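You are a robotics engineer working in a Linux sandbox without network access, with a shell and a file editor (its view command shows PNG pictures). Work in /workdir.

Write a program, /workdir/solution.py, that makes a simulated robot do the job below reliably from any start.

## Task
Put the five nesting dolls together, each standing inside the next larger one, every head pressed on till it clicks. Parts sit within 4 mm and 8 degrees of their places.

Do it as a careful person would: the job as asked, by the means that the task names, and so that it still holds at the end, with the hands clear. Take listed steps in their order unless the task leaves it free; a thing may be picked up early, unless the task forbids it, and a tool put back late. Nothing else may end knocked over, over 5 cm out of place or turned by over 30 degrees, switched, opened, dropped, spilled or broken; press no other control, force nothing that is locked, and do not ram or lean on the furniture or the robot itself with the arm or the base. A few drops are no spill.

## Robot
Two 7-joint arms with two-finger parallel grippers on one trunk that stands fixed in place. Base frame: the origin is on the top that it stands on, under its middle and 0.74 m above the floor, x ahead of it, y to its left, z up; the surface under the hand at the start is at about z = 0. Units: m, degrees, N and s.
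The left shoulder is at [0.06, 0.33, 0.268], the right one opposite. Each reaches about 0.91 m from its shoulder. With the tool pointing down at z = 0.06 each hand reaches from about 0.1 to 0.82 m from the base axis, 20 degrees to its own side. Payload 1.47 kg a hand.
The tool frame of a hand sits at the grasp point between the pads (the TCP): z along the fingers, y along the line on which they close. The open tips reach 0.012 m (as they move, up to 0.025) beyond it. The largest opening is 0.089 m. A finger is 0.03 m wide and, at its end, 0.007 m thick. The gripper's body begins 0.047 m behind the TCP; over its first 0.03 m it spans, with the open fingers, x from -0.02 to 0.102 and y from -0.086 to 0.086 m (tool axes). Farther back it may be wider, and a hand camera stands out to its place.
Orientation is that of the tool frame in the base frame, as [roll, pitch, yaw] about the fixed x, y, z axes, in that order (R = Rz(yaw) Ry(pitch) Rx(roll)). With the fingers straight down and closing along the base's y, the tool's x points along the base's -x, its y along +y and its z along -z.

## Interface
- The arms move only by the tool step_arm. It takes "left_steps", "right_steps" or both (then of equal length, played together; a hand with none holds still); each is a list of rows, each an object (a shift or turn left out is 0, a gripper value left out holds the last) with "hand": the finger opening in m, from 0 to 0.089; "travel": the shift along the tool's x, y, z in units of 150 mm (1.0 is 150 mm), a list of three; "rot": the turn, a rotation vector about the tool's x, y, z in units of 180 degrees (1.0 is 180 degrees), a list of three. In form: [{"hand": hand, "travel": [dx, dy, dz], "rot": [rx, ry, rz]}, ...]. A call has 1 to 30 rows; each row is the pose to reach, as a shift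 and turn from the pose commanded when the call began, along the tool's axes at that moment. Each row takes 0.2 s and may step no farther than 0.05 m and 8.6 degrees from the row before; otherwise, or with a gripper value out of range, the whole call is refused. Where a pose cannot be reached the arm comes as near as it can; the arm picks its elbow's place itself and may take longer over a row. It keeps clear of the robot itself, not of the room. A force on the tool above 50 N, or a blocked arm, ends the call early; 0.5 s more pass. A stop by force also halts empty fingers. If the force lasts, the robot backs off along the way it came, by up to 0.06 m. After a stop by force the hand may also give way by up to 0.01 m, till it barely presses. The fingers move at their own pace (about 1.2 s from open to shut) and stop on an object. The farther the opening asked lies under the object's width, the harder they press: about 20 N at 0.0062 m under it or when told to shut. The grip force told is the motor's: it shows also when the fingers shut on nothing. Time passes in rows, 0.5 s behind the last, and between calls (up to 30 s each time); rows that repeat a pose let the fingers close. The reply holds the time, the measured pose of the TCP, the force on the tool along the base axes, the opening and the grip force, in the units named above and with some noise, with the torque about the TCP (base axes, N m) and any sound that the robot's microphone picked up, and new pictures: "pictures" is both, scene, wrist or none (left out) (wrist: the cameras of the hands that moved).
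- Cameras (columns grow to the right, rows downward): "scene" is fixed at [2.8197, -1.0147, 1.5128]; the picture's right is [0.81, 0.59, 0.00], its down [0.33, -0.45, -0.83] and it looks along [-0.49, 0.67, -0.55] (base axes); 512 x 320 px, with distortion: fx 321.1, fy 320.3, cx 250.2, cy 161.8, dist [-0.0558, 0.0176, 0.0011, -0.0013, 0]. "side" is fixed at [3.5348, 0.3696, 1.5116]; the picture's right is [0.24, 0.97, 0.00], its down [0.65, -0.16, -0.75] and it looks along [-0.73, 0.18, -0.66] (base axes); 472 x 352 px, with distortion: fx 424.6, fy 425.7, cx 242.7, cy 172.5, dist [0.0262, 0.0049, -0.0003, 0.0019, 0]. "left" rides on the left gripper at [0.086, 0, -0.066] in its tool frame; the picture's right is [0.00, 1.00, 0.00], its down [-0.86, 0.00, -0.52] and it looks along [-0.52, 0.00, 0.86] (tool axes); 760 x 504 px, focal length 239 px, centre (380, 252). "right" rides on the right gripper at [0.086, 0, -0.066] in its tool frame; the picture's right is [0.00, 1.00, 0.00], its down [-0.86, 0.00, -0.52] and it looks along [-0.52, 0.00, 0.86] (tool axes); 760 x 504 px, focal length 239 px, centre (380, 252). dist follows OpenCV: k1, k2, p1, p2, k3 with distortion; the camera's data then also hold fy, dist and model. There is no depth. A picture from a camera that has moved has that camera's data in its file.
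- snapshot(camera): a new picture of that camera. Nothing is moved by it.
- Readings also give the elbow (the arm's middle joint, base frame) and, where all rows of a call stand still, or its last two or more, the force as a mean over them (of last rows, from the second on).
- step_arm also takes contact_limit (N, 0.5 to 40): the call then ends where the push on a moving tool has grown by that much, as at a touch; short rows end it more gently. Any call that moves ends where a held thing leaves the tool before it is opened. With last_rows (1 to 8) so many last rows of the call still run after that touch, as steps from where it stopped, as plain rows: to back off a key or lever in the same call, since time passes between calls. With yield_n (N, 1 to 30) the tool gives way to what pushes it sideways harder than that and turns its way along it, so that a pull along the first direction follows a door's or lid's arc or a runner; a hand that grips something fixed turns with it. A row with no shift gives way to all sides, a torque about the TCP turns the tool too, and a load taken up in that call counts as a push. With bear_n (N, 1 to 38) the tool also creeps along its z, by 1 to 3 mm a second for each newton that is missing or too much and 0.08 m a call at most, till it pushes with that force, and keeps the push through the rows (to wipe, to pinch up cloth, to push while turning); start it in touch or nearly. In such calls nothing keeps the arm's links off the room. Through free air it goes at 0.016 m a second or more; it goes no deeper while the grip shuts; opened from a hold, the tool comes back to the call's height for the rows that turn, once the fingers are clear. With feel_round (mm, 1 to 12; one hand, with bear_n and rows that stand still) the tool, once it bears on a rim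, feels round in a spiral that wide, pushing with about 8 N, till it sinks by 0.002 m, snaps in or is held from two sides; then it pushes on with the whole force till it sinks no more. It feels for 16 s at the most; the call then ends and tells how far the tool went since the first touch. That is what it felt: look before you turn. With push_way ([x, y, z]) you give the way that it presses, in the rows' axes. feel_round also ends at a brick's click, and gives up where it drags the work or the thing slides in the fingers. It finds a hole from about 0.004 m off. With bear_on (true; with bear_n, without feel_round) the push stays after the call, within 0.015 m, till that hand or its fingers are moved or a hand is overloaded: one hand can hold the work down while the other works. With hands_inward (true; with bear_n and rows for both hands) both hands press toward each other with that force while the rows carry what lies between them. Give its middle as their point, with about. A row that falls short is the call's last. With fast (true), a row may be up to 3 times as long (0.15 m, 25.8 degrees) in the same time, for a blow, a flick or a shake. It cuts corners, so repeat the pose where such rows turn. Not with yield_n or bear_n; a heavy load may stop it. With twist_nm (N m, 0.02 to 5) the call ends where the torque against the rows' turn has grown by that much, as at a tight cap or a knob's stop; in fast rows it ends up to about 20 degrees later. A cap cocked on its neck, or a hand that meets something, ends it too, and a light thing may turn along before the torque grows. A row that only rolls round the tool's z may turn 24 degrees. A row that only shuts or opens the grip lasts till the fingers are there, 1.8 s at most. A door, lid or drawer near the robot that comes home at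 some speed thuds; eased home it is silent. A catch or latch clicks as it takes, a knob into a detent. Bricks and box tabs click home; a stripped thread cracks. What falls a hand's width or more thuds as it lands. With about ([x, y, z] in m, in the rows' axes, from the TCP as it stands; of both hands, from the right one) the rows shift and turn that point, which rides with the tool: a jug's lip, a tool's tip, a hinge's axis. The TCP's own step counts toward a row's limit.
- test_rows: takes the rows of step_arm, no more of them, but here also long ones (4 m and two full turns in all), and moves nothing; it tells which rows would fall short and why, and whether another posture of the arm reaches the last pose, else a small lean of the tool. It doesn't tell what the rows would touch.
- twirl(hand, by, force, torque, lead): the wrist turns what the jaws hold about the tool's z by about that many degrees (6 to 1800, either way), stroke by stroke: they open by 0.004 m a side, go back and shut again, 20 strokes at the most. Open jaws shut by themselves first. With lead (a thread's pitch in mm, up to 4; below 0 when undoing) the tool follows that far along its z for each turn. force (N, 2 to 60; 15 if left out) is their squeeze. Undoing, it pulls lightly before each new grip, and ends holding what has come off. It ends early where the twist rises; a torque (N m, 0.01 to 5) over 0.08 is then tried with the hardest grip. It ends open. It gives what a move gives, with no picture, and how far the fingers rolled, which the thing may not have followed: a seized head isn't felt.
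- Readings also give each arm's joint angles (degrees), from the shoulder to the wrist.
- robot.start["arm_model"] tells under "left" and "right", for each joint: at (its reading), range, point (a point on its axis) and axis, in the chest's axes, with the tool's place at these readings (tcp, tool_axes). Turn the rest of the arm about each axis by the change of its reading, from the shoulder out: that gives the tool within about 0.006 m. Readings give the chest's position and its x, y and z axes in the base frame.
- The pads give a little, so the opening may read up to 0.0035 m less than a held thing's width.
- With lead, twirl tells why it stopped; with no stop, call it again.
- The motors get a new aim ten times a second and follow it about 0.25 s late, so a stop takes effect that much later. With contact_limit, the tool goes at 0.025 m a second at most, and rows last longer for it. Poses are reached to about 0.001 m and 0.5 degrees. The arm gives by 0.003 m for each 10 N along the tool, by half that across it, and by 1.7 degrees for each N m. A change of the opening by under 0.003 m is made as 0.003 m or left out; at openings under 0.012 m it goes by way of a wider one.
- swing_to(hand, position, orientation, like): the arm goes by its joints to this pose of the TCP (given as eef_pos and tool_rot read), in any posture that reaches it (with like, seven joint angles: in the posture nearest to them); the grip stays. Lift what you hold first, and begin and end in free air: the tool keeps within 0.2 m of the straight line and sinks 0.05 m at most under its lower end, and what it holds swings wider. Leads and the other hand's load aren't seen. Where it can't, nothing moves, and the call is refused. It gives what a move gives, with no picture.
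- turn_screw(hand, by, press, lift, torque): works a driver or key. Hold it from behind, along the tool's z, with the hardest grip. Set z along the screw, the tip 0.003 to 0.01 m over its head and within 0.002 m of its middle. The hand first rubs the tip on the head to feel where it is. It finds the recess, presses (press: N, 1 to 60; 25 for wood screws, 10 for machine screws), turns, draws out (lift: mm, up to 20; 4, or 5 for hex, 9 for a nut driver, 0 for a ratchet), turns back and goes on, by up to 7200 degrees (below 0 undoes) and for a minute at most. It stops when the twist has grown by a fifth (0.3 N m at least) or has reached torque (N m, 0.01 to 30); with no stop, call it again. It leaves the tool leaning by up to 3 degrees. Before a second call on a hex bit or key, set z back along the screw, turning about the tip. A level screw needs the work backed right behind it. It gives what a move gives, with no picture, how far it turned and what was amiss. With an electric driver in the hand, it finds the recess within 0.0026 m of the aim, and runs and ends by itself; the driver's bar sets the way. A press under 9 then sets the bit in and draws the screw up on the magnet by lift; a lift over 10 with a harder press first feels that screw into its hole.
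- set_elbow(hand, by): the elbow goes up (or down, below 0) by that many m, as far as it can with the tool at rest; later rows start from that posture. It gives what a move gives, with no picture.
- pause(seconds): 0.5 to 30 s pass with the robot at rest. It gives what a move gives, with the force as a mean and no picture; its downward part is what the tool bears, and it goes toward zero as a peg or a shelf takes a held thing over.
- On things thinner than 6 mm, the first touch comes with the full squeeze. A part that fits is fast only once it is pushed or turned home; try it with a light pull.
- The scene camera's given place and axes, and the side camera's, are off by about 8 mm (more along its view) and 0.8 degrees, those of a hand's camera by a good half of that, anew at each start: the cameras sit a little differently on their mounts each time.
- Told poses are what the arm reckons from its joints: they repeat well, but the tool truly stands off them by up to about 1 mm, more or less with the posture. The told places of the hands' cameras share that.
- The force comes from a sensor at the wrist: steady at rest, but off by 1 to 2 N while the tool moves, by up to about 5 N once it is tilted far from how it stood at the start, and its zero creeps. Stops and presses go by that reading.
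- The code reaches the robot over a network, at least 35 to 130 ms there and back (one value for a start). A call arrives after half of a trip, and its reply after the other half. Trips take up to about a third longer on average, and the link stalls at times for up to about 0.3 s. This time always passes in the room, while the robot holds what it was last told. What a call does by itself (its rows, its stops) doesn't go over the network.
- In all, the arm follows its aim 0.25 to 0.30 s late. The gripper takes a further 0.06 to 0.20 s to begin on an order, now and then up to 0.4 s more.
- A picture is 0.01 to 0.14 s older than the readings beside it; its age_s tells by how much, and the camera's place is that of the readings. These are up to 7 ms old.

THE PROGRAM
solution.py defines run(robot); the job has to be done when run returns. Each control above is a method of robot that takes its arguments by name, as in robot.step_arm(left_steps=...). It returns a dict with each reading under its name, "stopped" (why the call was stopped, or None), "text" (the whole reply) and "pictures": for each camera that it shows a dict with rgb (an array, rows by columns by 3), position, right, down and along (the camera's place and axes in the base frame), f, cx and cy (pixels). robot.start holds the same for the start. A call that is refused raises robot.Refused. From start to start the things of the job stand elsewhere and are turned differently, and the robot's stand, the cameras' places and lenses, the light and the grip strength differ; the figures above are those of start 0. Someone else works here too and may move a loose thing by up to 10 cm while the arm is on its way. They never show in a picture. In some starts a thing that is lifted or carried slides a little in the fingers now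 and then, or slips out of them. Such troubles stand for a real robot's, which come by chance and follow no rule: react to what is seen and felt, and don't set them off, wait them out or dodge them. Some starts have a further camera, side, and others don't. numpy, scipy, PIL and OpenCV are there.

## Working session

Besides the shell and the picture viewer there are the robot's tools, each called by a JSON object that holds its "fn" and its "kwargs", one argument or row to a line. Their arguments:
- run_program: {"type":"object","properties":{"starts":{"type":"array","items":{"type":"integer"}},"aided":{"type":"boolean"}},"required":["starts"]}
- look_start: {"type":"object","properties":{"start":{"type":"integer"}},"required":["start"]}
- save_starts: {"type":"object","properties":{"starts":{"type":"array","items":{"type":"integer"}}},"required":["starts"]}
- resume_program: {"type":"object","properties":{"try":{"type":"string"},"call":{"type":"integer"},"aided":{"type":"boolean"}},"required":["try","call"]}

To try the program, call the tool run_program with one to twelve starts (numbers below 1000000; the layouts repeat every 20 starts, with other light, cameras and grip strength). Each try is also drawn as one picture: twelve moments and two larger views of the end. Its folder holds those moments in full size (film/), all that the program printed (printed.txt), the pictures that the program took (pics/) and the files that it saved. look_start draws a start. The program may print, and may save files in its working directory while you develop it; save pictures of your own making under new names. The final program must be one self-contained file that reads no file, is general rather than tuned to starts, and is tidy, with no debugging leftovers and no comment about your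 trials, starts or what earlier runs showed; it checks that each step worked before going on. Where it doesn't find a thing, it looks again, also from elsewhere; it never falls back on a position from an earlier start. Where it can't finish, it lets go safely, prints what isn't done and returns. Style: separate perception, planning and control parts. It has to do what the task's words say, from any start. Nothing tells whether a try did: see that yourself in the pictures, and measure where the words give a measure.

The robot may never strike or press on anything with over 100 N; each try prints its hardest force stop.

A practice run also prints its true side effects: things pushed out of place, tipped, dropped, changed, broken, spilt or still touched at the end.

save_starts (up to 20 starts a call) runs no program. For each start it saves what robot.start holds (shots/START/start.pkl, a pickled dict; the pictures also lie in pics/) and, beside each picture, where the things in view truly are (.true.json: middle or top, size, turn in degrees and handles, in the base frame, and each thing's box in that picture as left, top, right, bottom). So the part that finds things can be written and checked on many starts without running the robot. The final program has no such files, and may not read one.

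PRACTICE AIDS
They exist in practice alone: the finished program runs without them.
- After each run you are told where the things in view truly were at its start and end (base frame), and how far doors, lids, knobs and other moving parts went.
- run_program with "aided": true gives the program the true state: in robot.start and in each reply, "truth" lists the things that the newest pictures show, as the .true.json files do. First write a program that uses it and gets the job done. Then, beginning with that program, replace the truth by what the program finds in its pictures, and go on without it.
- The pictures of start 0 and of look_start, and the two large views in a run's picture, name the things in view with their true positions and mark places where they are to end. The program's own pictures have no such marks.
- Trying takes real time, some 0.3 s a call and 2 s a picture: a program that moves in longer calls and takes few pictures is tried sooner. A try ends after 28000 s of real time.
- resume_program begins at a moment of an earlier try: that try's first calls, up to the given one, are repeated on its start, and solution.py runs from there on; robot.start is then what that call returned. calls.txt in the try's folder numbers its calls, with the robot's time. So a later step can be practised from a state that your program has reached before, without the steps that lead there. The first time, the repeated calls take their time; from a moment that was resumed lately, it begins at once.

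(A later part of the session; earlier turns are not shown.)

View /workdir/runs/011_start7/film.png

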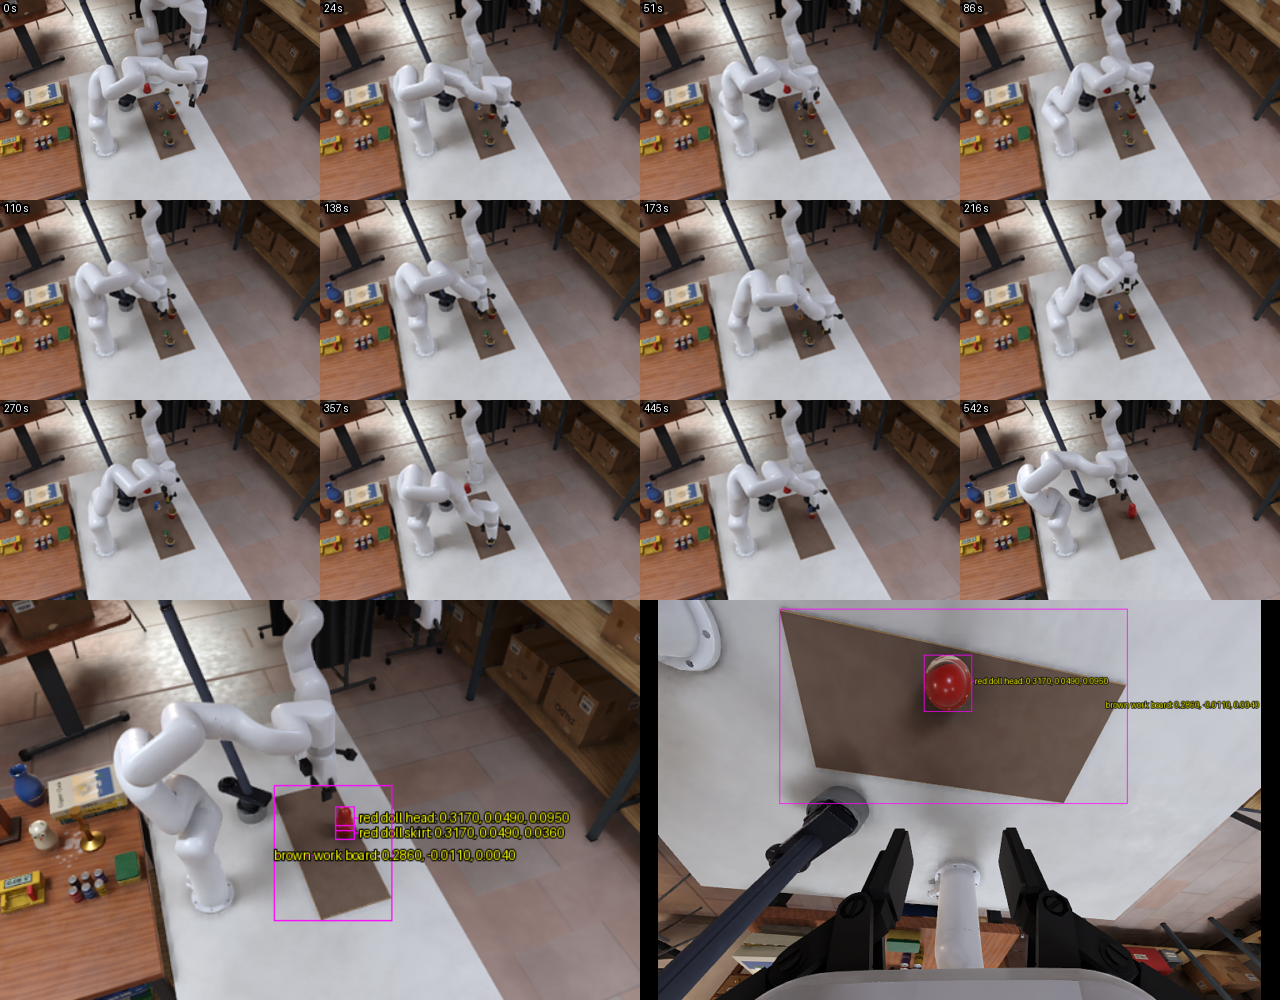

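```bash
cd /workdir && wc -l dev/p*.py && cat dev/p1_model.py
```

```text
  330 dev/p1_model.py
  607 dev/p2_perception.py
  343 dev/p3_planning.py
  576 dev/p4_control.py
   69 dev/p9_debug.py
 1925 total
"""Puts five nesting dolls together, from the smallest outward.

Models:      the shapes of the dolls, of the hand and of the arms.
Perception:  finds the pieces in the hand cameras' pictures and calibrates those cameras.
Planning:    chooses grasps, places to set down and low, clear ways.
Control:     moves the arms, checks every step and decides anew from what it sees.
"""
import copy
import functools
import itertools
from dataclasses import dataclass, replace

import cv2
import numpy as np
from scipy import ndimage, optimize
from scipy.spatial.transform import Rotation, Slerp

# ======================================================================================
# Models
# ======================================================================================

UP = np.array([0.0, 0.0, 1.0])

# The dolls, smallest first: colour, largest radius and height when closed.
COLOURS = ("orange", "yellow", "green", "blue", "red")
RADII = (0.0091, 0.0143, 0.0195, 0.02475, 0.030)
HEIGHTS = (0.030, 0.048, 0.069, 0.0935, 0.123)
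# Their common outline: (share of the height, share of the largest radius).
OUTLINE = np.array([
    (0.0, 0.76), (0.035, 0.80), (0.1, 0.885), (0.2, 0.96), (0.3, 0.99), (0.38, 1.0), (0.45, 0.993),
    (0.51, 0.968), (0.56, 0.905), (0.62, 0.785), (0.68, 0.712), (0.74, 0.695), (0.81, 0.687),
    (0.88, 0.606), (0.94, 0.45), (0.98, 0.255), (1.0, 0.0)])
FOOT_BAND, BELLY, SEAM, NECK, DOME = 0.035, 0.37, 0.42, 0.685, 0.78  # shares of the height
STRIPES = ((FOOT_BAND, 0.11), (0.31, 0.38))
LIP_HEIGHT, LEDGE, CHAMFER, WALL, FLOOR = 0.0051, 0.0015, 0.0013, 0.0033, 0.004
BOARD_SIZE, BOARD_TOP = np.array([0.5, 0.22]), 0.007
PAINT, WOOD, HOLE, DARK, STRIPED = range(5)


def unit(v):
    return v / np.maximum(np.linalg.norm(v, axis=-1, keepdims=True), 1e-12)


def turn(axis, degrees):
    return Rotation.from_rotvec(np.asarray(axis, float) * np.radians(degrees)).as_matrix()


def angle_between(a, b):
    return float(np.degrees(np.arccos(np.clip(a @ b, -1, 1))))


def turn_onto(a, b):
    """The smallest rotation that takes the direction a to b."""
    return turn(unit(np.cross(a, b)), angle_between(a, b))


def level(degrees):
    """The level direction with that bearing."""
    return np.array([np.cos(np.radians(degrees)), np.sin(np.radians(degrees)), 0.0])


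def bearing(v):
    return float(np.degrees(np.arctan2(v[1], v[0])))


def wrap(degrees):
    return (degrees + 180) % 360 - 180


def frames_along(axes):
    """Rotation matrices whose third columns are the given axes."""
    helper = np.where(np.abs(axes[..., 2:]) < 0.8, UP, level(0))
    x = unit(np.cross(helper, axes))
    return np.stack([x, np.cross(axes, x), axes], -1)


def revolve(rz, count):
    """Turns (radius, height) pairs round the z axis: an array of pairs by count by 3."""
    phi = np.arange(count) * 2 * np.pi / count
    r, z = rz[:, :1], rz[:, 1:]
    return np.stack([r * np.cos(phi), r * np.sin(phi), z + 0 * phi], -1)


class Shape:
    """A skirt, a head or a closed doll: a solid of revolution, with z upward from its foot."""

    def __init__(self, size, kind):
        self.size, self.kind = size, kind
        self.name = f"{COLOURS[size]} {kind}"
        self.radius, self.full_height = RADII[size], HEIGHTS[size]
        self.first_share = SEAM if kind == "head" else 0.0
        self.bands, self.rings = self._make_bands()
        self.outline = np.vstack([points for _, points in self.bands])
        self.height = self.outline[:, 1].max()
        self.bound = np.hypot(self.radius, self.height / 2)
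        self.wall = np.vstack([p for _, p in self.bands if p[-1, 1] > p[0, 1]])
        self.mesh = self._make_mesh()
        self.patches = self._make_patches()
        self.lying_tilt = min(range(70, 121, 2), key=self.rest_height)

    def z_at(self, share):
        return (share - self.first_share) * self.full_height

    def radius_at(self, z):
        return np.interp(z, self.wall[:, 1], self.wall[:, 0])

    def rest_height(self, tilt):
        """Height of the middle over the lowest point, with the axis that far from upright."""
        (r, z), tilt = self.outline.T, np.radians(tilt)[..., None]
        return np.max(r * np.sin(tilt) + (self.height / 2 - z) * np.cos(tilt), -1)

    def _side(self, low, high):
        shares = [low, *(s for s in OUTLINE[:, 0] if low < s < high), high]
        return np.array([(self.radius * np.interp(s, *OUTLINE.T), self.z_at(s)) for s in shares])

    def _make_bands(self):
        """The smooth bands (material, outline) and the sharp rings (material, rz, normal, outward)."""
        seam = self._side(SEAM, 1.0)[0]
        r, z = seam
        foot = self._side(0.0, FOOT_BAND)
        base = [(DARK, [(0, 0), foot[0]]), (DARK, foot)]
        if self.kind == "head":
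            mouth = (r - LEDGE, 0)
            bands = [(HOLE, [(0, 0), mouth]), (WOOD, [mouth, seam]), (PAINT, self._side(SEAM, 1.0))]
            rings = [(HOLE, mouth, [(0, -1)], (1, 0)), (PAINT, seam, [(0, -1), (1, 0)], (0, -1))]
        elif self.kind == "skirt":
            top = z + LIP_HEIGHT
            lip = [seam, (r - LEDGE, z), (r - LEDGE, top - 1.5 * CHAMFER), (r - LEDGE - CHAMFER, top),
                   (r - WALL, top)]
            bands = [*base, (PAINT, self._side(FOOT_BAND, SEAM)),
                     *((WOOD, pair) for pair in zip(lip, lip[1:])), (HOLE, [lip[-1], (0, top)])]
            rings = [(HOLE, lip[-1], [(0, 1)], (1, 0)), (PAINT, seam, [(0, 1), (1, 0)], (0, 1))]
        else:
            bands, rings = [*base, (PAINT, self._side(FOOT_BAND, 1.0))], []
        if self.kind != "head":
            hem = self._side(STRIPES[0][1] if self.size > 1 else FOOT_BAND, 1.0)[0]  # where the paint begins
            rings.append((PAINT, hem, [(0.95, -0.3)], (0, -1)))
        return [(material, np.array(points, float)) for material, points in bands], rings

    def _sample_bands(self, spacing):
        """For each band: its material, evenly spaced outline points and their normals."""
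        for material, points in self.bands:
            run = np.r_[0, np.cumsum(np.linalg.norm(np.diff(points, axis=0), axis=1))]
            at = np.linspace(0, run[-1], int(np.ceil(run[-1] / spacing)) + 1)
            rz = np.stack([np.interp(at, run, column) for column in points.T], 1)
            yield material, rz, unit(np.gradient(rz, axis=0))[:, ::-1] * (1, -1)

    def _make_mesh(self):
        """A grid of surface points with normals and materials, to find the contour on."""
        bands = list(self._sample_bands(self.radius / 8))
        return (revolve(np.vstack([rz for _, rz, _ in bands]), 48),
                revolve(np.vstack([normals for _, _, normals in bands]), 48),
                np.concatenate([np.full(len(rz), material) for material, rz, _ in bands]))

    def _make_patches(self):
        """Small surface patches (place from the middle, normal times area, material)."""
        places, areas, materials = [], [], []
        spacing = self.radius / 4
        for material, rz, _ in self._sample_bands(spacing):
            for a, b in zip(rz, rz[1:]):
                middle = (a + b) / 2 - (0, self.height / 2)
                girth = 2 * np.pi * middle[0]
                count = int(np.ceil(girth / spacing))
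                places.append(revolve(middle[None], count)[0])
                areas.append(revolve((b - a)[None, ::-1] * (1, -1) * girth / count, count)[0])
                striped = any(self.z_at(low) < (a + b)[1] / 2 < self.z_at(high) for low, high in STRIPES)
                materials += [STRIPED if striped else material] * count
        return np.vstack(places), np.vstack(areas), np.array(materials)


SHAPES = {(size, kind): Shape(size, kind) for size in range(len(COLOURS))
          for kind in (("doll", "skirt", "head") if size else ("doll",))}


@dataclass(frozen=True, eq=False)
class Pose:
    """A rigid frame: its origin and the matrix whose columns are its axes."""
    at: np.ndarray
    axes: np.ndarray

    def to_world(self, points):
        return points @ self.axes.T + self.at

    def to_local(self, points):
        return (points - self.at) @ self.axes

    def then(self, local):
        return Pose(self.to_world(local.at), self.axes @ local.axes)

    def inverse(self):
        return Pose(-self.at @ self.axes, self.axes.T)

    def shifted(self, by):
        return Pose(self.at + by, self.axes)


@dataclass(frozen=True, eq=False)
class Piece:
    """A shape somewhere: its middle and the direction from its foot to its top."""
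    shape: Shape
    middle: np.ndarray
    axis: np.ndarray

    @property
    def foot(self):
        return self.middle - self.axis * self.shape.height / 2

    @property
    def tilt(self):
        return angle_between(self.axis, UP)

    @property
    def lowest(self):
        return self.middle[2] - self.shape.rest_height(self.tilt)

    @property
    def highest(self):
        return self.middle[2] + self.shape.rest_height(180 - self.tilt)

    def point_at(self, share):
        return self.foot + self.axis * self.shape.z_at(share)

    def carried_by(self, pose):
        return Piece(self.shape, pose.to_world(self.middle), pose.axes @ self.axis)

    def gap_to(self, points):
        """About how far the points are outside the piece, taken as solid."""
        offsets = points - self.foot
        z = offsets @ self.axis
        r = np.sqrt(np.maximum(np.sum(offsets ** 2, -1) - z ** 2, 0))
        aside, beyond = r - self.shape.radius_at(z), np.maximum(-z, z - self.shape.height)
        return np.where((aside > 0) & (beyond > 0), np.hypot(aside, beyond), np.maximum(aside, beyond))

    def surface(self):
        return Pose(self.middle, frames_along(self.axis)).to_world(self.shape.patches[0])


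def standing(shape, foot, axis=UP):
    return Piece(shape, foot + axis * shape.height / 2, axis)


def seated(shape, skirt):
    """Where a head, or the next smaller doll, belongs on or in the skirt."""
    height = skirt.shape.z_at(SEAM) if shape.kind == "head" else FLOOR
    return standing(shape, skirt.foot + skirt.axis * height, skirt.axis)


def board_depth(board, points):
    """How far the points lie inside the board's edge, seen from above; negative outside."""
    return np.min(BOARD_SIZE / 2 - np.abs(board.to_local(points)[..., :2]), -1)


def unrest(board, shape, middles, axes):
    """From 0 for poses in which a piece rests on the board or the table, to 1 for others."""
    tilts = np.degrees(np.arccos(np.clip(axes[:, 2], -1, 1)))
    depths, lowest = board_depth(board, middles), middles[:, 2] - shape.rest_height(tilts)
    at_edge = (depths > -shape.bound - 0.003) & (depths < 0.005)
    floating = np.where(at_edge, np.abs(lowest - BOARD_TOP / 2) - BOARD_TOP / 2,
                        np.abs(lowest - BOARD_TOP * (depths > 0)))
    leaning = np.minimum(90 - np.abs(tilts - 90), np.abs(tilts - 95) - 18) - 30 * at_edge
    return np.minimum(1, np.maximum(floating - 0.0015, 0) / 0.008 + np.maximum(leaning, 0) / 30)


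MAX_OPENING, PAD_HALF_WIDTH = 0.089, 0.015


def tip_reach(opening):
    """How far the fingertips stand beyond the TCP: they swing on links 55 mm long."""
    return np.sqrt(0.055 ** 2 - (opening / 2 - 0.009) ** 2) - 0.030


def finger_boxes(opening):
    """The fingers and their links as boxes (x, y and z ranges) in the tool frame."""
    tip, inner = tip_reach(opening), opening / 2
    steps = ((0.0, 0.014, 0.007), (0.014, 0.042, 0.014), (0.042, 0.052, 0.022), (0.052, 0.062, 0.033),
             (0.062, 0.088, 0.046))
    return [((-PAD_HALF_WIDTH, PAD_HALF_WIDTH), sorted((side * inner, side * (inner + thickness))),
             (tip - far, tip - near)) for near, far, thickness in steps for side in (-1, 1)]


PALM_BOX = ((-0.028, 0.028), (-0.052, 0.052), (-0.075, -0.047))
REAR_BOXES = [((-0.039, 0.039), (-0.050, 0.050), (-0.170, -0.075)),   # housing
              ((-0.062, -0.039), (-0.018, 0.018), (-0.125, -0.083)),  # plug
              ((0.039, 0.072), (-0.015, 0.015), (-0.130, -0.092)),    # camera bracket
              ((0.072, 0.108), (-0.022, 0.022), (-0.104, -0.066))]    # camera


def box_points(box, spacing):
    """Points over the faces of a box, at most that far apart."""
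    ticks = [np.linspace(low, high, int(np.ceil((high - low) / spacing)) + 1) for low, high in box]
    grid = np.stack(np.meshgrid(*ticks, indexing="ij"), -1)
    outer = np.ones(grid.shape[:3], bool)
    outer[1:-1, 1:-1, 1:-1] = False
    return grid[outer]


@functools.lru_cache(maxsize=None)
def _hand_points(millimetres):
    return np.vstack([box_points(box, 0.008) for box in finger_boxes(millimetres / 1000)]
                     + [box_points(box, 0.015) for box in [PALM_BOX, *REAR_BOXES]])


def hand_points(opening):
    """Points over the whole hand, in the tool frame."""
    return _hand_points(round(opening * 1000))


WRIST_BACK = 0.247  # from the TCP back to the wrist's middle
WRIST_POINTS = revolve(np.array([(0.045, -0.19), (0.085, -0.205), (0.12, -0.22), (0.12, -0.25), (0.12, -0.28)]),
                       36).reshape(-1, 3)


def tool_down(heading):
    """Tool axes with the fingers straight down and the camera toward that bearing."""
    return turn(UP, heading) @ np.diag([1.0, -1.0, -1.0])


def lean_of(pose):
    """The rotation vector (degrees) that leans a tool from straight down to this pose."""
    return unit(np.cross(-UP, pose.axes[:, 2])) * angle_between(-UP, pose.axes[:, 2])


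def heading_of(pose):
    return bearing(turn(lean_of(pose), -1) @ pose.axes[:, 0])


def wrist_of(pose):
    return pose.at - WRIST_BACK * pose.axes[:, 2]
```

```bash
cd /workdir && cat dev/p4_control.py | head -420
```

```text
# ======================================================================================
# Control
# ======================================================================================

TRAVEL_STEP, CARRY_STEP, NEAR_STEP, PRESS_STEP = 0.04, 0.02, 0.004, 0.001  # metres a row
TOUCH_FORCE = 4
PRESS_TRIES = ((12, 0), (15, 0.0015), (18, -0.0015), (22, 0))  # newtons, metres aside
MAX_SETBACKS, MAX_STEPS = 30, 80


class Setback(Exception):
    """A step didn't work out; the table has to be looked at anew."""


class Unreachable(Setback):
    """This arm has no way to do it."""


class Link:
    """The robot, its latest readings and what it has heard."""

    def __init__(self, robot):
        self.robot, self.readings, self.sounds = robot, robot.start, []

    def call(self, control, **arguments):
        try:
            self.readings = getattr(self.robot, control)(**arguments)
        except self.robot.Refused as refusal:
            raise Unreachable(f"{control} was refused: {refusal}") from refusal
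        self.sounds += [line for line in self.readings["text"].splitlines() if line.startswith("heard")]
        return self.readings

    def heard_click(self):
        return any("snap" in line or "click" in line for line in self.sounds)


def row_between(start, pose):
    """The row that takes the tool from one pose to another."""
    return {"travel": (start.to_local(pose.at) / 0.15).tolist(),
            "rot": (Rotation.from_matrix(start.axes.T @ pose.axes).as_rotvec() / np.pi).tolist()}


def resampled(poses, step, degrees):
    """Poses along the same way after the first, at most that far and that many degrees apart."""
    places = np.array([pose.at for pose in poses])
    turns = Rotation.from_matrix([pose.axes for pose in poses])
    efforts = np.maximum(np.linalg.norm(np.diff(places, axis=0), axis=1) / step,
                         np.degrees((turns[1:] * turns[:-1].inv()).magnitude()) / degrees)
    run = np.r_[0, np.cumsum(efforts + 1e-6)]
    marks = np.linspace(0, run[-1], int(np.ceil(run[-1])) + 1)[1:]
    places = np.stack([np.interp(marks, run, column) for column in places.T], 1)
    return [Pose(*pair) for pair in zip(places, Slerp(run, turns)(marks).as_matrix())]


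class Arm:
    """One arm with its gripper and hand camera."""

    def __init__(self, link, side):
        self.link, self.side = link, side
        model = link.readings["arm_model"][side]
        self.shoulder = np.add(model["point"][0], link.readings["chest position"])
        self.joint_sense = model["axis"][0][2]
        self.mount = Mount(link.readings["pictures"][side], self.tool)
        self.grip, self.calibrated, self.parked = None, False, False

    @property
    def tool(self):
        readings = self.link.readings
        return Pose(np.array(readings[f"{self.side}_eef_pos"]),
                    Rotation.from_euler("xyz", readings[f"{self.side}_tool_rot"], degrees=True).as_matrix())

    @property
    def opening(self):
        return self.link.readings[f"{self.side}_width"]

    @property
    def load(self):
        """The held piece in the base frame, or None."""
        return self.grip and self.grip.load.carried_by(self.tool)

    def body(self):
        """Points over the hand and what it holds, in the tool frame."""
        points = hand_points(self.opening)
        return np.vstack([points, self.grip.load.surface()]) if self.grip else points

    def _step(self, rows, **options):
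        stopped = self.link.call("step_arm", **{f"{self.side}_steps": rows}, **options)["stopped"]
        if self.grip and (self.opening < 0.6 * self.grip.width or "left the tool" in (stopped or "")):
            name, self.grip = self.grip.load.shape.name, None
            raise Setback(f"the {name} slipped out of the fingers")
        return stopped

    def follow(self, *legs, step=TRAVEL_STEP, **options):
        """Goes along the legs, each a list of poses; returns whether it got to the end."""
        poses = [self.tool]
        for leg in legs:
            poses += resampled([poses[-1], *leg], step, 7.5) + leg[-1:]
        for first in range(1, len(poses), 23):
            if self._step([row_between(self.tool, pose) for pose in poses[first:first + 23]], **options):
                return False
        return True

    def move(self, pose, step=CARRY_STEP):
        if not self.follow([pose], step=step):
            raise Setback("the arm was stopped on its way")

    def feel(self, *poses, force=TOUCH_FORCE, step=NEAR_STEP):
        """Goes gently through the poses; returns whether it touched something on the way."""
        return not self.follow(*([pose] for pose in poses), step=step, contact_limit=force)

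    def can_follow(self, route, *after):
        marks = [*resampled([self.tool, *route[:-1]], 0.08, 25)[-27:], route[-1], *after]
        try:
            reply = self.link.robot.test_rows(**{f"{self.side}_steps": [row_between(self.tool, m) for m in marks]})
        except self.link.robot.Refused:
            return False
        return "fall short" not in reply["text"]

    def set_opening(self, opening):
        if opening == 0 or abs(opening - self.opening) > 0.003:
            self._step([{"hand": float(opening)}] * 3)

    def swing(self, pose):
        """Goes by the joints, into a plain posture with the elbow up."""
        toward = bearing(pose.at - self.shoulder)
        like = [self.joint_sense * toward, -15, 0, 125, 0, 70, self.joint_sense * wrap(toward - heading_of(pose))]
        self.link.call("swing_to", hand=self.side, position=pose.at.tolist(), like=like,
                       orientation=Rotation.from_matrix(pose.axes).as_euler("xyz", degrees=True).tolist())

    def last_view(self):
        return View(self.link.readings["pictures"][self.side], self.mount, self.tool, self.opening)

    def look(self):
        self._step([{}], pictures="wrist")
        return self.last_view()


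class Job:
    """Decides step by step from what is seen, and carries the steps out."""

    def __init__(self, robot):
        self.link = Link(robot)
        self.arms = [Arm(self.link, side) for side in ("left", "right")]
        self.arm = self.world = None
        self.views, self.inspected = [], None  # the latest close views, and the arm and piece while they are fresh

    # ----- the course of the job

    def run(self):
        """Returns whether the dolls were put together."""
        self.begin()
        setbacks, upset = 0, False
        for _ in range(MAX_STEPS):
            try:
                if upset:
                    self.recover()
                upset = False
                if self.next_step():
                    return True
            except Setback as setback:
                print(f"Looking again: {setback}.")
                setbacks, upset = setbacks + 1, True
                if setbacks > MAX_SETBACKS:
                    break
        return False

    def begin(self):
        """Finds the board and takes up work with the arm that reaches it best."""
        views = [arm.last_view() for arm in self.arms]
        board = find_board(views)
        for arm, heading in itertools.product(self.arms, (40, 0)):
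            if board is None:
                heading *= np.sign(arm.shoulder[1])
                arm.swing(Pose(arm.shoulder * (1, 1, 0) + 0.5 * level(heading) + 0.35 * UP, tool_down(heading)))
                views.append(arm.look())
                board = find_board(views)
        if board is None:
            raise Setback("the work board wasn't found")
        self.world = World(board)

    def next_step(self):
        """Does the next thing that is needed; returns True when nothing is left to do."""
        world = self.world
        if self.arm is None or not self.arm.calibrated:
            self.use(self.handiest(*world.board.to_world(np.outer((0.7, -0.7), (BOARD_SIZE[0], 0, 0)))))
        doll = SHAPES[world.closed, "doll"]
        if world.closed == len(COLOURS) - 1:
            return self.inspect(doll).tilt < 4 or self.relocate(doll)
        skirt, head = SHAPES[world.closed + 1, "skirt"], SHAPES[world.closed + 1, "head"]
        part = head if world.holds_doll(world.pieces[skirt]) else doll
        self.use(self.handiest(world.pieces[skirt].middle, world.pieces[part].middle))
        for shape in (skirt, part):
            if self.shortfall(self.arm, world.pieces[shape].middle) > 0.025:
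                return self.relocate(shape, world.board.at)
        if not world.is_capped():
            piece = self.inspect(skirt)
            if overlap(world.pieces[doll], piece) and not world.find_one(doll, self.views):
                raise Setback(f"the {doll.name} isn't in the {skirt.name}")
            if not self.is_ready(piece):
                return self.relocate(skirt)
            part = head if world.holds_doll(piece) else doll
        piece = self.inspect(part)
        pose = self.reachable_pose(piece, doll) if world.is_capped() else self.reachable_pose(piece)
        if pose is None:
            return self.relocate(part)
        self.pick(piece, straight_grip(part), pose)
        return self.press_on(skirt) if part is head else self.stand_in(skirt)

    def recover(self):
        """Gets clear, sets down what is still in the hand and looks at the whole table."""
        if self.arm is None or not self.arm.calibrated:
            return
        if self.arm.grip:
            try:
                self.set_aside()
            except Setback:
                if self.arm.grip:
                    self.survey(thorough=False)
                    self.set_aside()
        self.arm.move(self.planner().raised(self.arm.tool.shifted(0.03 * UP), self.arm.body(), 0.06))
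        self.survey()

    def finish(self):
        """Lets go of what is still held and takes the hand away."""
        if self.arm is None:
            return
        try:
            if self.arm.grip:
                self.set_aside()
        except Setback:
            if self.arm.grip:
                self.arm.feel(self.arm.tool.shifted(-UP * self.arm.load.lowest))
                self.release()
        self.travel(self.planner().home(0.28))

    # ----- arms and ways

    def planner(self, *without):
        return Planner(self.arm.shoulder, [arm.shoulder for arm in self.arms], self.world.board,
                       self.world.besides(*without))

    @staticmethod
    def shortfall(arm, *points):
        """How far the worst of the points lies outside the arm's easy range; negative inside."""
        spans = np.linalg.norm((np.array(points) - arm.shoulder)[:, :2], axis=1)
        return max(EASY_SPAN[0] - 0.05 - spans.min(), spans.max() - EASY_SPAN[1])

    def handiest(self, *points):
        if self.arm and self.shortfall(self.arm, *points) <= 0.025:
            return self.arm
        return min(self.arms, key=lambda arm: self.shortfall(arm, *points))

    def use(self, arm):
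        """Parks the other arm and brings this one in, calibrating its camera the first time."""
        if arm is not self.arm:
            if self.arm:
                self.travel(self.planner().home(0.28))
            for other in self.arms:
                if other is not arm and not other.parked:
                    heading = 50 * np.sign(other.shoulder[1])
                    other.swing(Pose(other.shoulder * (1, 1, 0) + 0.42 * level(heading) + 0.4 * UP, tool_down(heading)))
                    other.parked = True
            self.arm, arm.parked = arm, False
            arm.swing(self.planner().home(0.28))
        if not arm.calibrated:
            views = [] if any(other.calibrated for other in self.arms) else self.first_look()
            views += self.look_from(self.planner().calibration_poses())
            self.world.record(*calibrate(arm.mount, self.world.besides(), views))
            arm.calibrated = True
            self.survey(views[:3] + views[-1:] if len(views) > 6 else None)

    def first_reachable(self, rated, grip, tries=6):
        """The best of the rated poses for a grip that the arm can truly get to and leave, or None."""
        planner, tried = self.planner(), []
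        for _, pose, *_ in rated:
            if len(tried) >= tries:
                break
            if any(angle_between(pose.axes[:, 1], other.axes[:, 1]) < 20
                   and np.linalg.norm(pose.at - other.at) < 0.02 for other in tried):
                continue
            tried.append(pose)
            route = next(planner.routes(self.arm.tool, backed_off(pose, grip), hand_points(grip.opening)))
            if self.arm.can_follow(route, pose, pose.shifted(0.03 * UP)):
                return pose
        return None

    def reachable_pose(self, piece, *disregarded):
        """A tool pose that has the piece in the straight grip, clear of the other pieces, or None."""
        grip = straight_grip(piece.shape)
        return self.first_reachable(self.planner(piece.shape, *disregarded).poses_for(grip, piece), grip)

    def travel(self, pose):
        arm = self.arm
        if arm.grip:
            self.world.pieces.pop(arm.grip.load.shape, None)
        routes = self.planner().routes(arm.tool, pose, arm.body(), arm.grip and arm.grip.load)
        route = next(filter(arm.can_follow, itertools.islice(routes, 0, 12, 4)), None)
        if route is None:
            raise Unreachable("the arm has no way to a pose")
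        if not arm.follow(route[:1], route[1:-1], route[-1:], step=CARRY_STEP if arm.grip else TRAVEL_STEP):
            raise Setback("the arm was stopped on its way")

    # ----- looking

    def look(self):
        """A view of the table, with anything held blanked out."""
        view = self.arm.look()
        return view.around(self.arm.load) if self.arm.grip else view

    def look_from(self, poses, count=None):
        """Views from those of the poses that can be reached, and that differ from each other."""
        views = []
        for pose in poses:
            camera = pose.then(self.arm.mount.pose)
            if count and any(np.linalg.norm(camera.at - view.camera.at) < 0.05 for view in views):
                continue
            try:
                self.travel(pose)
            except Unreachable:
                continue
            views.append(self.look())
            if len(views) == count:
                break
        return views

    def first_look(self):
        views = []
        for poses in self.planner().survey_poses():
            views += self.look_from(poses)
            self.world.find_all(views)
            if len(self.world.pieces) > 3:
                return views
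        raise Setback("the dolls weren't found")

    def survey(self, views=None, thorough=True):
        """Finds the board and all pieces anew; if thorough, looks from more places while any is missing."""
        self.inspected = None
        groups = self.planner().survey_poses()
        first = next(groups)
        views = views or self.look_from(first)
        for more in (*groups, None):
            self.world.board = find_board(views) or self.world.board
            missing = self.world.find_all(views, self.arm.grip and self.arm.grip.load.shape)
            if not missing or not thorough:
                return
            views += self.look_from(more or [])
        raise Setback("not found: " + ", ".join(shape.name for shape in missing))

    def inspect(self, shape):
        """Measures a piece from two places close by, following it if it has been moved."""
        for _ in range(3):
            if shape not in self.world.pieces:
                break
            expected = self.world.pieces[shape]
            if self.inspected == (self.arm, expected):
                return expected
            rated = self.planner(shape).poses_for(straight_grip(shape), expected)
            heading = heading_of(rated[0][1]) if rated else bearing(expected.middle - self.arm.shoulder)
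            self.views = self.look_from(self.planner().inspection_poses(expected, heading, self.arm.body())[:16], 2)
            if not self.views:
                raise Unreachable(f"the {shape.name} can't be seen from close by")
            piece = self.world.find_one(shape, self.views)
            if piece is None or not all(self.world.find_one(other, self.views)
                                        for other in self.world.displaced(self.views)):
                self.survey()
            elif np.linalg.norm(piece.middle - expected.middle) < 0.02:
                self.inspected = self.arm, piece
                return piece
        raise Setback(f"the {shape.name} doesn't stay where it was seen")

    def is_ready(self, skirt):
        """Whether a doll can be put into the skirt, and its head pressed on, where it stands."""
        doll, head = SHAPES[skirt.shape.size - 1, "doll"], SHAPES[skirt.shape.size, "head"]
        upright = standing(skirt.shape, skirt.foot)
        return self.planner().stands_firm(skirt) and all(
            self.reachable_pose(seated(part, upright), skirt.shape, doll) for part in (doll, head))

    def check_load(self, view):
        """Measures how the load sits in the fingers now."""
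        arm, shape = self.arm, self.arm.grip.load.shape
        load = fit_load(arm.grip.load, arm.grip.share, view)
        if Matcher(shape.size, [view]).quality(load.carried_by(view.tool))[0] < GOOD_MATCH:
            raise Setback(f"the {shape.name} doesn't sit in the fingers as it should")
        arm.grip = replace(arm.grip, load=load)

    def check_skirt(self, shape, view):
        """Measures where the skirt stands now, seen past the load; None if it or a neighbour has gone."""
        skirt, others = self.world.pieces[shape], self.world.besides(shape)
        view = view.around(self.arm.load)
        found = fit_piece(skirt, [view], others, stiffness((0.0005, 0.0005, 0.00002), 0.05))
        matcher = Matcher(shape.size, [view])
        if (matcher.quality(found, others)[0] < GOOD_MATCH
                or np.linalg.norm(found.middle - skirt.middle) > 0.0025 or self.world.displaced([view])):
            return None
        return found

    # ----- handling

    def pick(self, piece, grip, pose):
        arm, self.inspected = self.arm, None
        arm.move(self.planner().raised(arm.tool, hand_points(grip.opening), 0.02))
        arm.set_opening(grip.opening)
        self.travel(backed_off(pose, grip))
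        view, others = arm.look(), self.world.besides(piece.shape)
        again = fit_piece(piece, [view], others, stiffness((0.002, 0.002, 0.00005), 0.2))
        if (Matcher(piece.shape.size, [view]).quality(again, others)[0] < POOR_MATCH
                or np.linalg.norm(again.middle - piece.middle) > 0.0025 or self.world.displaced([view])):
            raise Setback(f"things have moved round the {piece.shape.name}")
        pose = pose.shifted(again.middle - piece.middle)
        if arm.feel(pose) and np.linalg.norm(arm.tool.at - pose.at) > 0.002:
            arm.move(backed_off(pose, grip))
            raise Setback(f"the fingers touched something on their way to the {piece.shape.name}")
        held = again.carried_by(arm.tool.inverse())
        arm.set_opening(0)
        if not -0.0035 < arm.opening - grip.width < 0.004:
            arm.set_opening(min(MAX_OPENING, max(grip.opening, arm.opening + 0.01)))
            arm.move(backed_off(pose, grip))
            raise Setback(f"the fingers didn't close on the {piece.shape.name} as planned")
        arm.grip = replace(grip, load=Piece(piece.shape, held.middle * (1, 0, 1), unit(held.axis * (1, 0, 1))))
        del self.world.pieces[piece.shape]
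```

```bash
cd /workdir && sed -n 420,600p dev/p4_control.py; cat dev/p9_debug.py; cat lg; cat dev/t8.py
```

```text
        del self.world.pieces[piece.shape]

    def release(self):
        arm, grip = self.arm, self.arm.grip
        self.world.record(arm.load)
        arm.grip = None
        arm.set_opening(grip.opening)
        arm.move(backed_off(arm.tool, grip))

    def put_down(self, placements):
        """Sets the load down by the first of the placements that can be reached."""
        pose = self.first_reachable(placements, self.arm.grip)
        if pose is None:
            raise Unreachable(f"there is no place for the {self.arm.grip.load.shape.name}")
        goal = next(goal for _, other, goal in placements if other is pose)
        self.travel(pose.shifted(0.012 * UP))
        view = self.arm.look()
        self.check_load(view)
        if self.world.displaced([view.around(self.arm.load)]):
            raise Setback("things have moved on the table")
        righted = aligned(pose, self.arm.grip.load, goal)
        if self.planner().cost(righted, self.arm.grip) < np.inf:
            pose = righted
            self.arm.feel(pose.shifted(0.006 * UP))
        self.arm.feel(pose.shifted(-0.001 * UP), step=1.5 * PRESS_STEP)
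        self.release()

    def set_aside(self):
        planner, grip = self.planner(), self.arm.grip
        spots = planner.free_spots(grip.load.shape, self.arm.tool.at, 0.03)
        self.put_down(planner.placements(grip, spots) or planner.placements(grip, spots, grip.load.shape.lying_tilt))

    def relocate(self, shape, near=None):
        """Stands a piece on a free spot of the board, with either arm; else clears the way to it."""
        place = self.world.pieces[shape].middle
        neighbours = sorted((piece for piece in self.world.besides(shape)
                             if np.linalg.norm(piece.middle - place) < 0.12),
                            key=lambda piece: np.linalg.norm(piece.middle - place))
        first = self.handiest(place)
        arms = [first] + [arm for arm in self.arms if arm is not first and self.shortfall(arm, place) < 0.1]
        for moved, arm in itertools.product([shape] + [piece.shape for piece in neighbours], arms):
            self.use(arm)
            try:
                piece = self.inspect(moved)
            except Unreachable:
                continue
            if moved is not shape:
                near = piece.middle + 0.08 * unit(piece.middle - place)
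            if self.try_relocating(piece, piece.middle if near is None else near):
                return
        raise Setback(f"the {shape.name} can't be grasped where it is")

    def try_relocating(self, piece, near):
        doll = SHAPES[self.world.closed, "doll"]
        riders = [doll] if piece.shape.kind == "skirt" and self.world.holds_doll(piece) else []
        for grip, poses, placements in self.planner(piece.shape, *riders).relocations(piece, near):
            pose = placements and self.first_reachable(poses, grip, 4)
            if pose and self.first_reachable(placements, grip):
                self.pick(piece, grip, pose)
                for rider in riders:
                    del self.world.pieces[rider]
                self.put_down(placements)
                self.world.record(*(seated(rider, self.world.pieces[piece.shape]) for rider in riders))
                return True
        return False

    def bring_over(self, shape):
        """Brings the load to just over the skirt's rim, lined up; returns the pose that seats it."""
        part, inner = self.arm.grip.load.shape, SHAPES[shape.size - 1, "doll"]
        for _ in range(4):
            pose = self.line_up(shape, inner)
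            if pose:
                return pose
            self.inspected = None
            skirt = self.inspect(shape)
            self.inspected = None
            if not self.planner().stands_firm(skirt):
                break
            if part is not inner and not (self.world.find_one(inner, self.views) and self.world.holds_doll(skirt)):
                break
        raise Setback(f"the {shape.name} isn't ready for the {part.name}")

    def line_up(self, shape, inner):
        """One try at that, by sight; None if the skirt isn't as expected or the load touches it early."""
        arm, part, skirt = self.arm, self.arm.grip.load.shape, self.world.pieces[shape]

        def goal_on(piece):
            return seated(part, standing(shape, piece.point_at(SEAM) - UP * shape.z_at(SEAM)))

        goal = goal_on(skirt)
        pose = self.reachable_pose(goal, shape, inner)
        if pose is None:
            raise Unreachable(f"there is no room over the {shape.name}")
        rim = skirt.highest - goal.foot[2]
        top = rim if part is inner else seated(inner, skirt).highest - goal.foot[2]
        self.travel(aligned(pose, arm.grip.load, goal).shifted(UP * (top + 0.012)))
        for heights in ((top + 0.008, rim + 0.004), (rim + 0.003,), (rim + 0.003,), (rim + 0.003,)):
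            view = arm.look()
            self.check_load(view)
            skirt = self.check_skirt(shape, view)
            if skirt is None:
                return None
            seat = aligned(pose, arm.grip.load, goal_on(skirt))
            error = np.linalg.norm((seat.at - arm.tool.at)[:2])
            if arm.feel(*(seat.shifted(UP * height) for height in heights)):
                return arm.tool if self.link.heard_click() else None
            if len(heights) == 1 and error < 0.001:
                break
        return seat

    def stand_in(self, shape):
        """Lowers the held doll onto the floor of the skirt and lets go."""
        self.link.sounds.clear()
        seat = self.bring_over(shape)
        tips_over_rim = seat.at[2] - tip_reach(self.arm.opening) - self.world.pieces[shape].highest
        end = seat.shifted(UP * max(-0.001, 0.001 - tips_over_rim))
        self.arm.feel(end.shifted(0.005 * UP), step=0.003) or self.arm.feel(end, step=PRESS_STEP)
        if self.arm.tool.at[2] > end.at[2] + 0.008:
            self.arm.move(self.planner().raised(self.arm.tool, self.arm.body(), 0.01), NEAR_STEP)
            raise Setback(f"the doll didn't go down into the {shape.name}")
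        self.release()

    def press_on(self, shape):
        """Presses the held head onto the skirt until it clicks, and lets go.

        Each further try is firmer and a little to one side, the way that the camera judges least well.
        """
        arm = self.arm
        self.link.sounds.clear()
        try:
            for force, aside in PRESS_TRIES:
                seat = self.bring_over(shape)
                shift = seat.axes[:, 0] * aside
                arm.feel(arm.tool.shifted(shift), seat.shifted(shift - UP * (0.003 + 0.0005 * force)),
                         force=force, step=PRESS_STEP)
                if self.link.heard_click():
                    return self.release()
                arm.move(seat.shifted(UP * 0.012), NEAR_STEP)
        finally:
            if self.link.heard_click():
                self.world.record_closed(self.world.pieces[shape])
        raise Setback(f"the head didn't click onto the {shape.name}")


def run(robot):
    job, done = Job(robot), False
    try:
        done = job.run()
        job.finish()
    except Setback as setback:
        print(f"Stopped: {setback}.")
    if done:
        print("All five dolls are nested and every head has clicked on.")
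    else:
        closed = job.world.closed if job.world else 0
        print("Not done: " + (", ".join(f"the {colour} doll isn't filled and closed" for colour in COLOURS[closed + 1:])
                              or "the closed doll wasn't seen standing upright") + ".")


# ---- development logging (not part of the final program)
import pickle, time, traceback, builtins
np.set_printoptions(precision=1, suppress=True, linewidth=200)
_L = open('log.txt', 'w'); _R = []; _T = {}; _run = run; _n = [0]
def dbg(*a): builtins.print(*a, file=_L, flush=True)
def print(*a): builtins.print(*a); dbg('!!', *a)
def tname(s):
    return 'orange baby doll' if s.size == 0 else f'{COLOURS[s.size]} doll {"head" if s.kind == "doll" else s.kind}'
def fmt(p):
    if isinstance(p, Shape): return p.name
    if isinstance(p, Pose): return f'<{p.at*1e3} h{heading_of(p):.0f} l{np.linalg.norm(lean_of(p)):.0f}>'
    if isinstance(p, Grip): return f'grip(p{angle_between(p.load.axis,-UP):.0f} foot{p.load.foot*1e3})'
    if isinstance(p, Arm): return p.side
    if isinstance(p, list): return '[' + ','.join(fmt(x) for x in p if isinstance(x, Shape)) + f']#{len(p)}'
    if isinstance(p, View): return 'view'
    if not isinstance(p, Piece): return str(p)
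    t = _T.get(tname(p.shape)); m = p.point_at(0.71) if p.shape.kind == 'doll' and p.shape.size else p.middle
    return f'{p.shape.name}{p.middle*1e3} t{p.tilt:.1f}' + (f' (err{(m-t["centre"])*1e3} T{t["tilt"]})' if t else '')
def _trace(cls, name, after=None):
    f = getattr(cls, name)
    def g(self, *a, **k):
        if after is None: dbg(f'#{_n[0]}', name, *map(fmt, a))
        r = f(self, *a, **k)
        if after: dbg(f'#{_n[0]}   ', name, '->', after(self, r))
        return r
    setattr(cls, name, g)
for _m in 'use survey inspect pick release put_down relocate stand_in press_on recover'.split(): _trace(Job, _m)
_trace(World, 'find_one', lambda s, r: fmt(r)); _trace(Job, 'check_skirt', lambda s, r: fmt(r))
_trace(World, 'find_all', lambda s, r: 'missing ' + fmt(r) + ' board ' + fmt(s.board) + ''.join('\n        ' + fmt(p) for p in s.pieces.values()))
_trace(Job, 'check_load', lambda s, r: fmt(s.arm.grip) + ' ' + fmt(s.arm.load))
_d = World.displaced
def _disp(s, v):
    r = _d(s, v)
    if r: dbg('    displaced', fmt(r))
    return r
World.displaced = _disp
class _Rob:
    def __init__(s, robot): s.r = robot; s.start = robot.start; s.Refused = robot.Refused
    def __getattr__(s, name):
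        def f(**k):
            r = getattr(s.r, name)(**k); _n[0] += 1
            for t in r.get('truth') or []: _T[t['name']] = t
            if name == 'test_rows':
                if 'short' in r['text']: dbg('      test:', r['text'][:200])
                return r
            h = k.get('hand') or ('left' if 'left_steps' in k else 'right')
            heard = [l for l in r['text'].splitlines() if l.startswith('heard')]
            if r['stopped'] or heard or k.get('contact_limit', 0) > 5:
                dbg(f'#{_n[0]}      t{r["time_s"]}', r[h+'_eef_pos'], 'F', r[h+'_contact_force'], 'w', r[h+'_width'], r[h+'_grip_force'], (r['stopped'] or '')[:90], heard, [int(q) for q in r[h+'_joint angles']])
            if r['pictures']:
                j = _J[0]; a = next(a for a in j.arms if a.side == h)
                pk = lambda p: ((p.shape.size, p.shape.kind), p.middle, p.axis)
                _R.append(dict(n=_n[0], h=h, r={k: v for k, v in r.items() if k != 'pictures'}, mount=(a.mount.pose.at, a.mount.pose.axes),
                    pic={k: v for k, v in r['pictures'][h].items() if k != 'rgb'}, closed=j.world and j.world.closed, board=j.world and (j.world.board.at, j.world.board.axes),
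                    pieces=j.world and [pk(p) for p in j.world.pieces.values()], grip=a.grip and (pk(a.grip.load), a.grip.width)))
            return r
        return f
_J = []; _i = Job.__init__
def _init(s, robot): _J.append(s); _i(s, robot)
Job.__init__ = _init
def run(robot):
    t0 = time.time()
    try: _run(_Rob(robot))
    except Exception: dbg(traceback.format_exc()); raise
    finally:
        pickle.dump(_R, open('log.pkl', 'wb')); dbg('real %.0f cpu %.0f pictures %d' % (time.time()-t0, time.process_time(), len(_R)))
MAX_SETBACKS, MAX_STEPS = 7, 30
#!/usr/bin/env python3
# compact log: lg run [from [to]]
import sys,re
a=int(sys.argv[2]) if len(sys.argv)>2 else 0; b=int(sys.argv[3]) if len(sys.argv)>3 else 1e9; n=0
for l in open(f'/workdir/runs/{sys.argv[1]}/log.txt'):
    m=re.match(r'#(\d+)',l)
    if m: n=int(m[1])
    if not a<=n<=b: continue
    if l.startswith('        '):
        m=re.search(r't([\d.]+) \(err\[(.*)\] T(\d+)',l)
        if m and max(abs(float(x)) for x in m[2].split())<2.5 and abs(float(m[1])-int(m[3]))<5: continue
        if n<15: continue
    print(re.sub(r'\[ ','[',re.sub(r' +',' ',l.rstrip()))[:230])
from rp import *
import re,collections
# errors in the tool frame, by kind of measurement
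A=collections.defaultdict(list)
for d in sorted(glob.glob('/workdir/runs/'+sys.argv[1]+'*')):
    R=Run(os.path.basename(d)); B=collections.defaultdict(list)
    for l in open(d+'/log.txt'):
        m=re.match(r'#(\d+) +(find_one|check_load|check_skirt) -> (grip\(p(\d+).*?\) )?(\w+) (\w+)\[.*?\] t([\d.]+) \(err\[(.*)\] T(\d+)',l)
        if not m or float(m[7])>5 or (m[4] and int(m[4])>5): continue
        e=R.log[R.idx(int(m[1]))]; ax=Rotation.from_euler('xyz',e['r'][e['h']+'_tool_rot'],degrees=True).as_matrix()
        err=np.array(m[8].split(),float)@ax
        A[m[2],m[6],m[5]].append(err); B[m[2]].append(err)
    print(os.path.basename(d),{k:np.median(v,0) for k,v in B.items()})
for k in sorted(A): print(k,len(A[k]),np.median(A[k],0),np.std(A[k],0))
```

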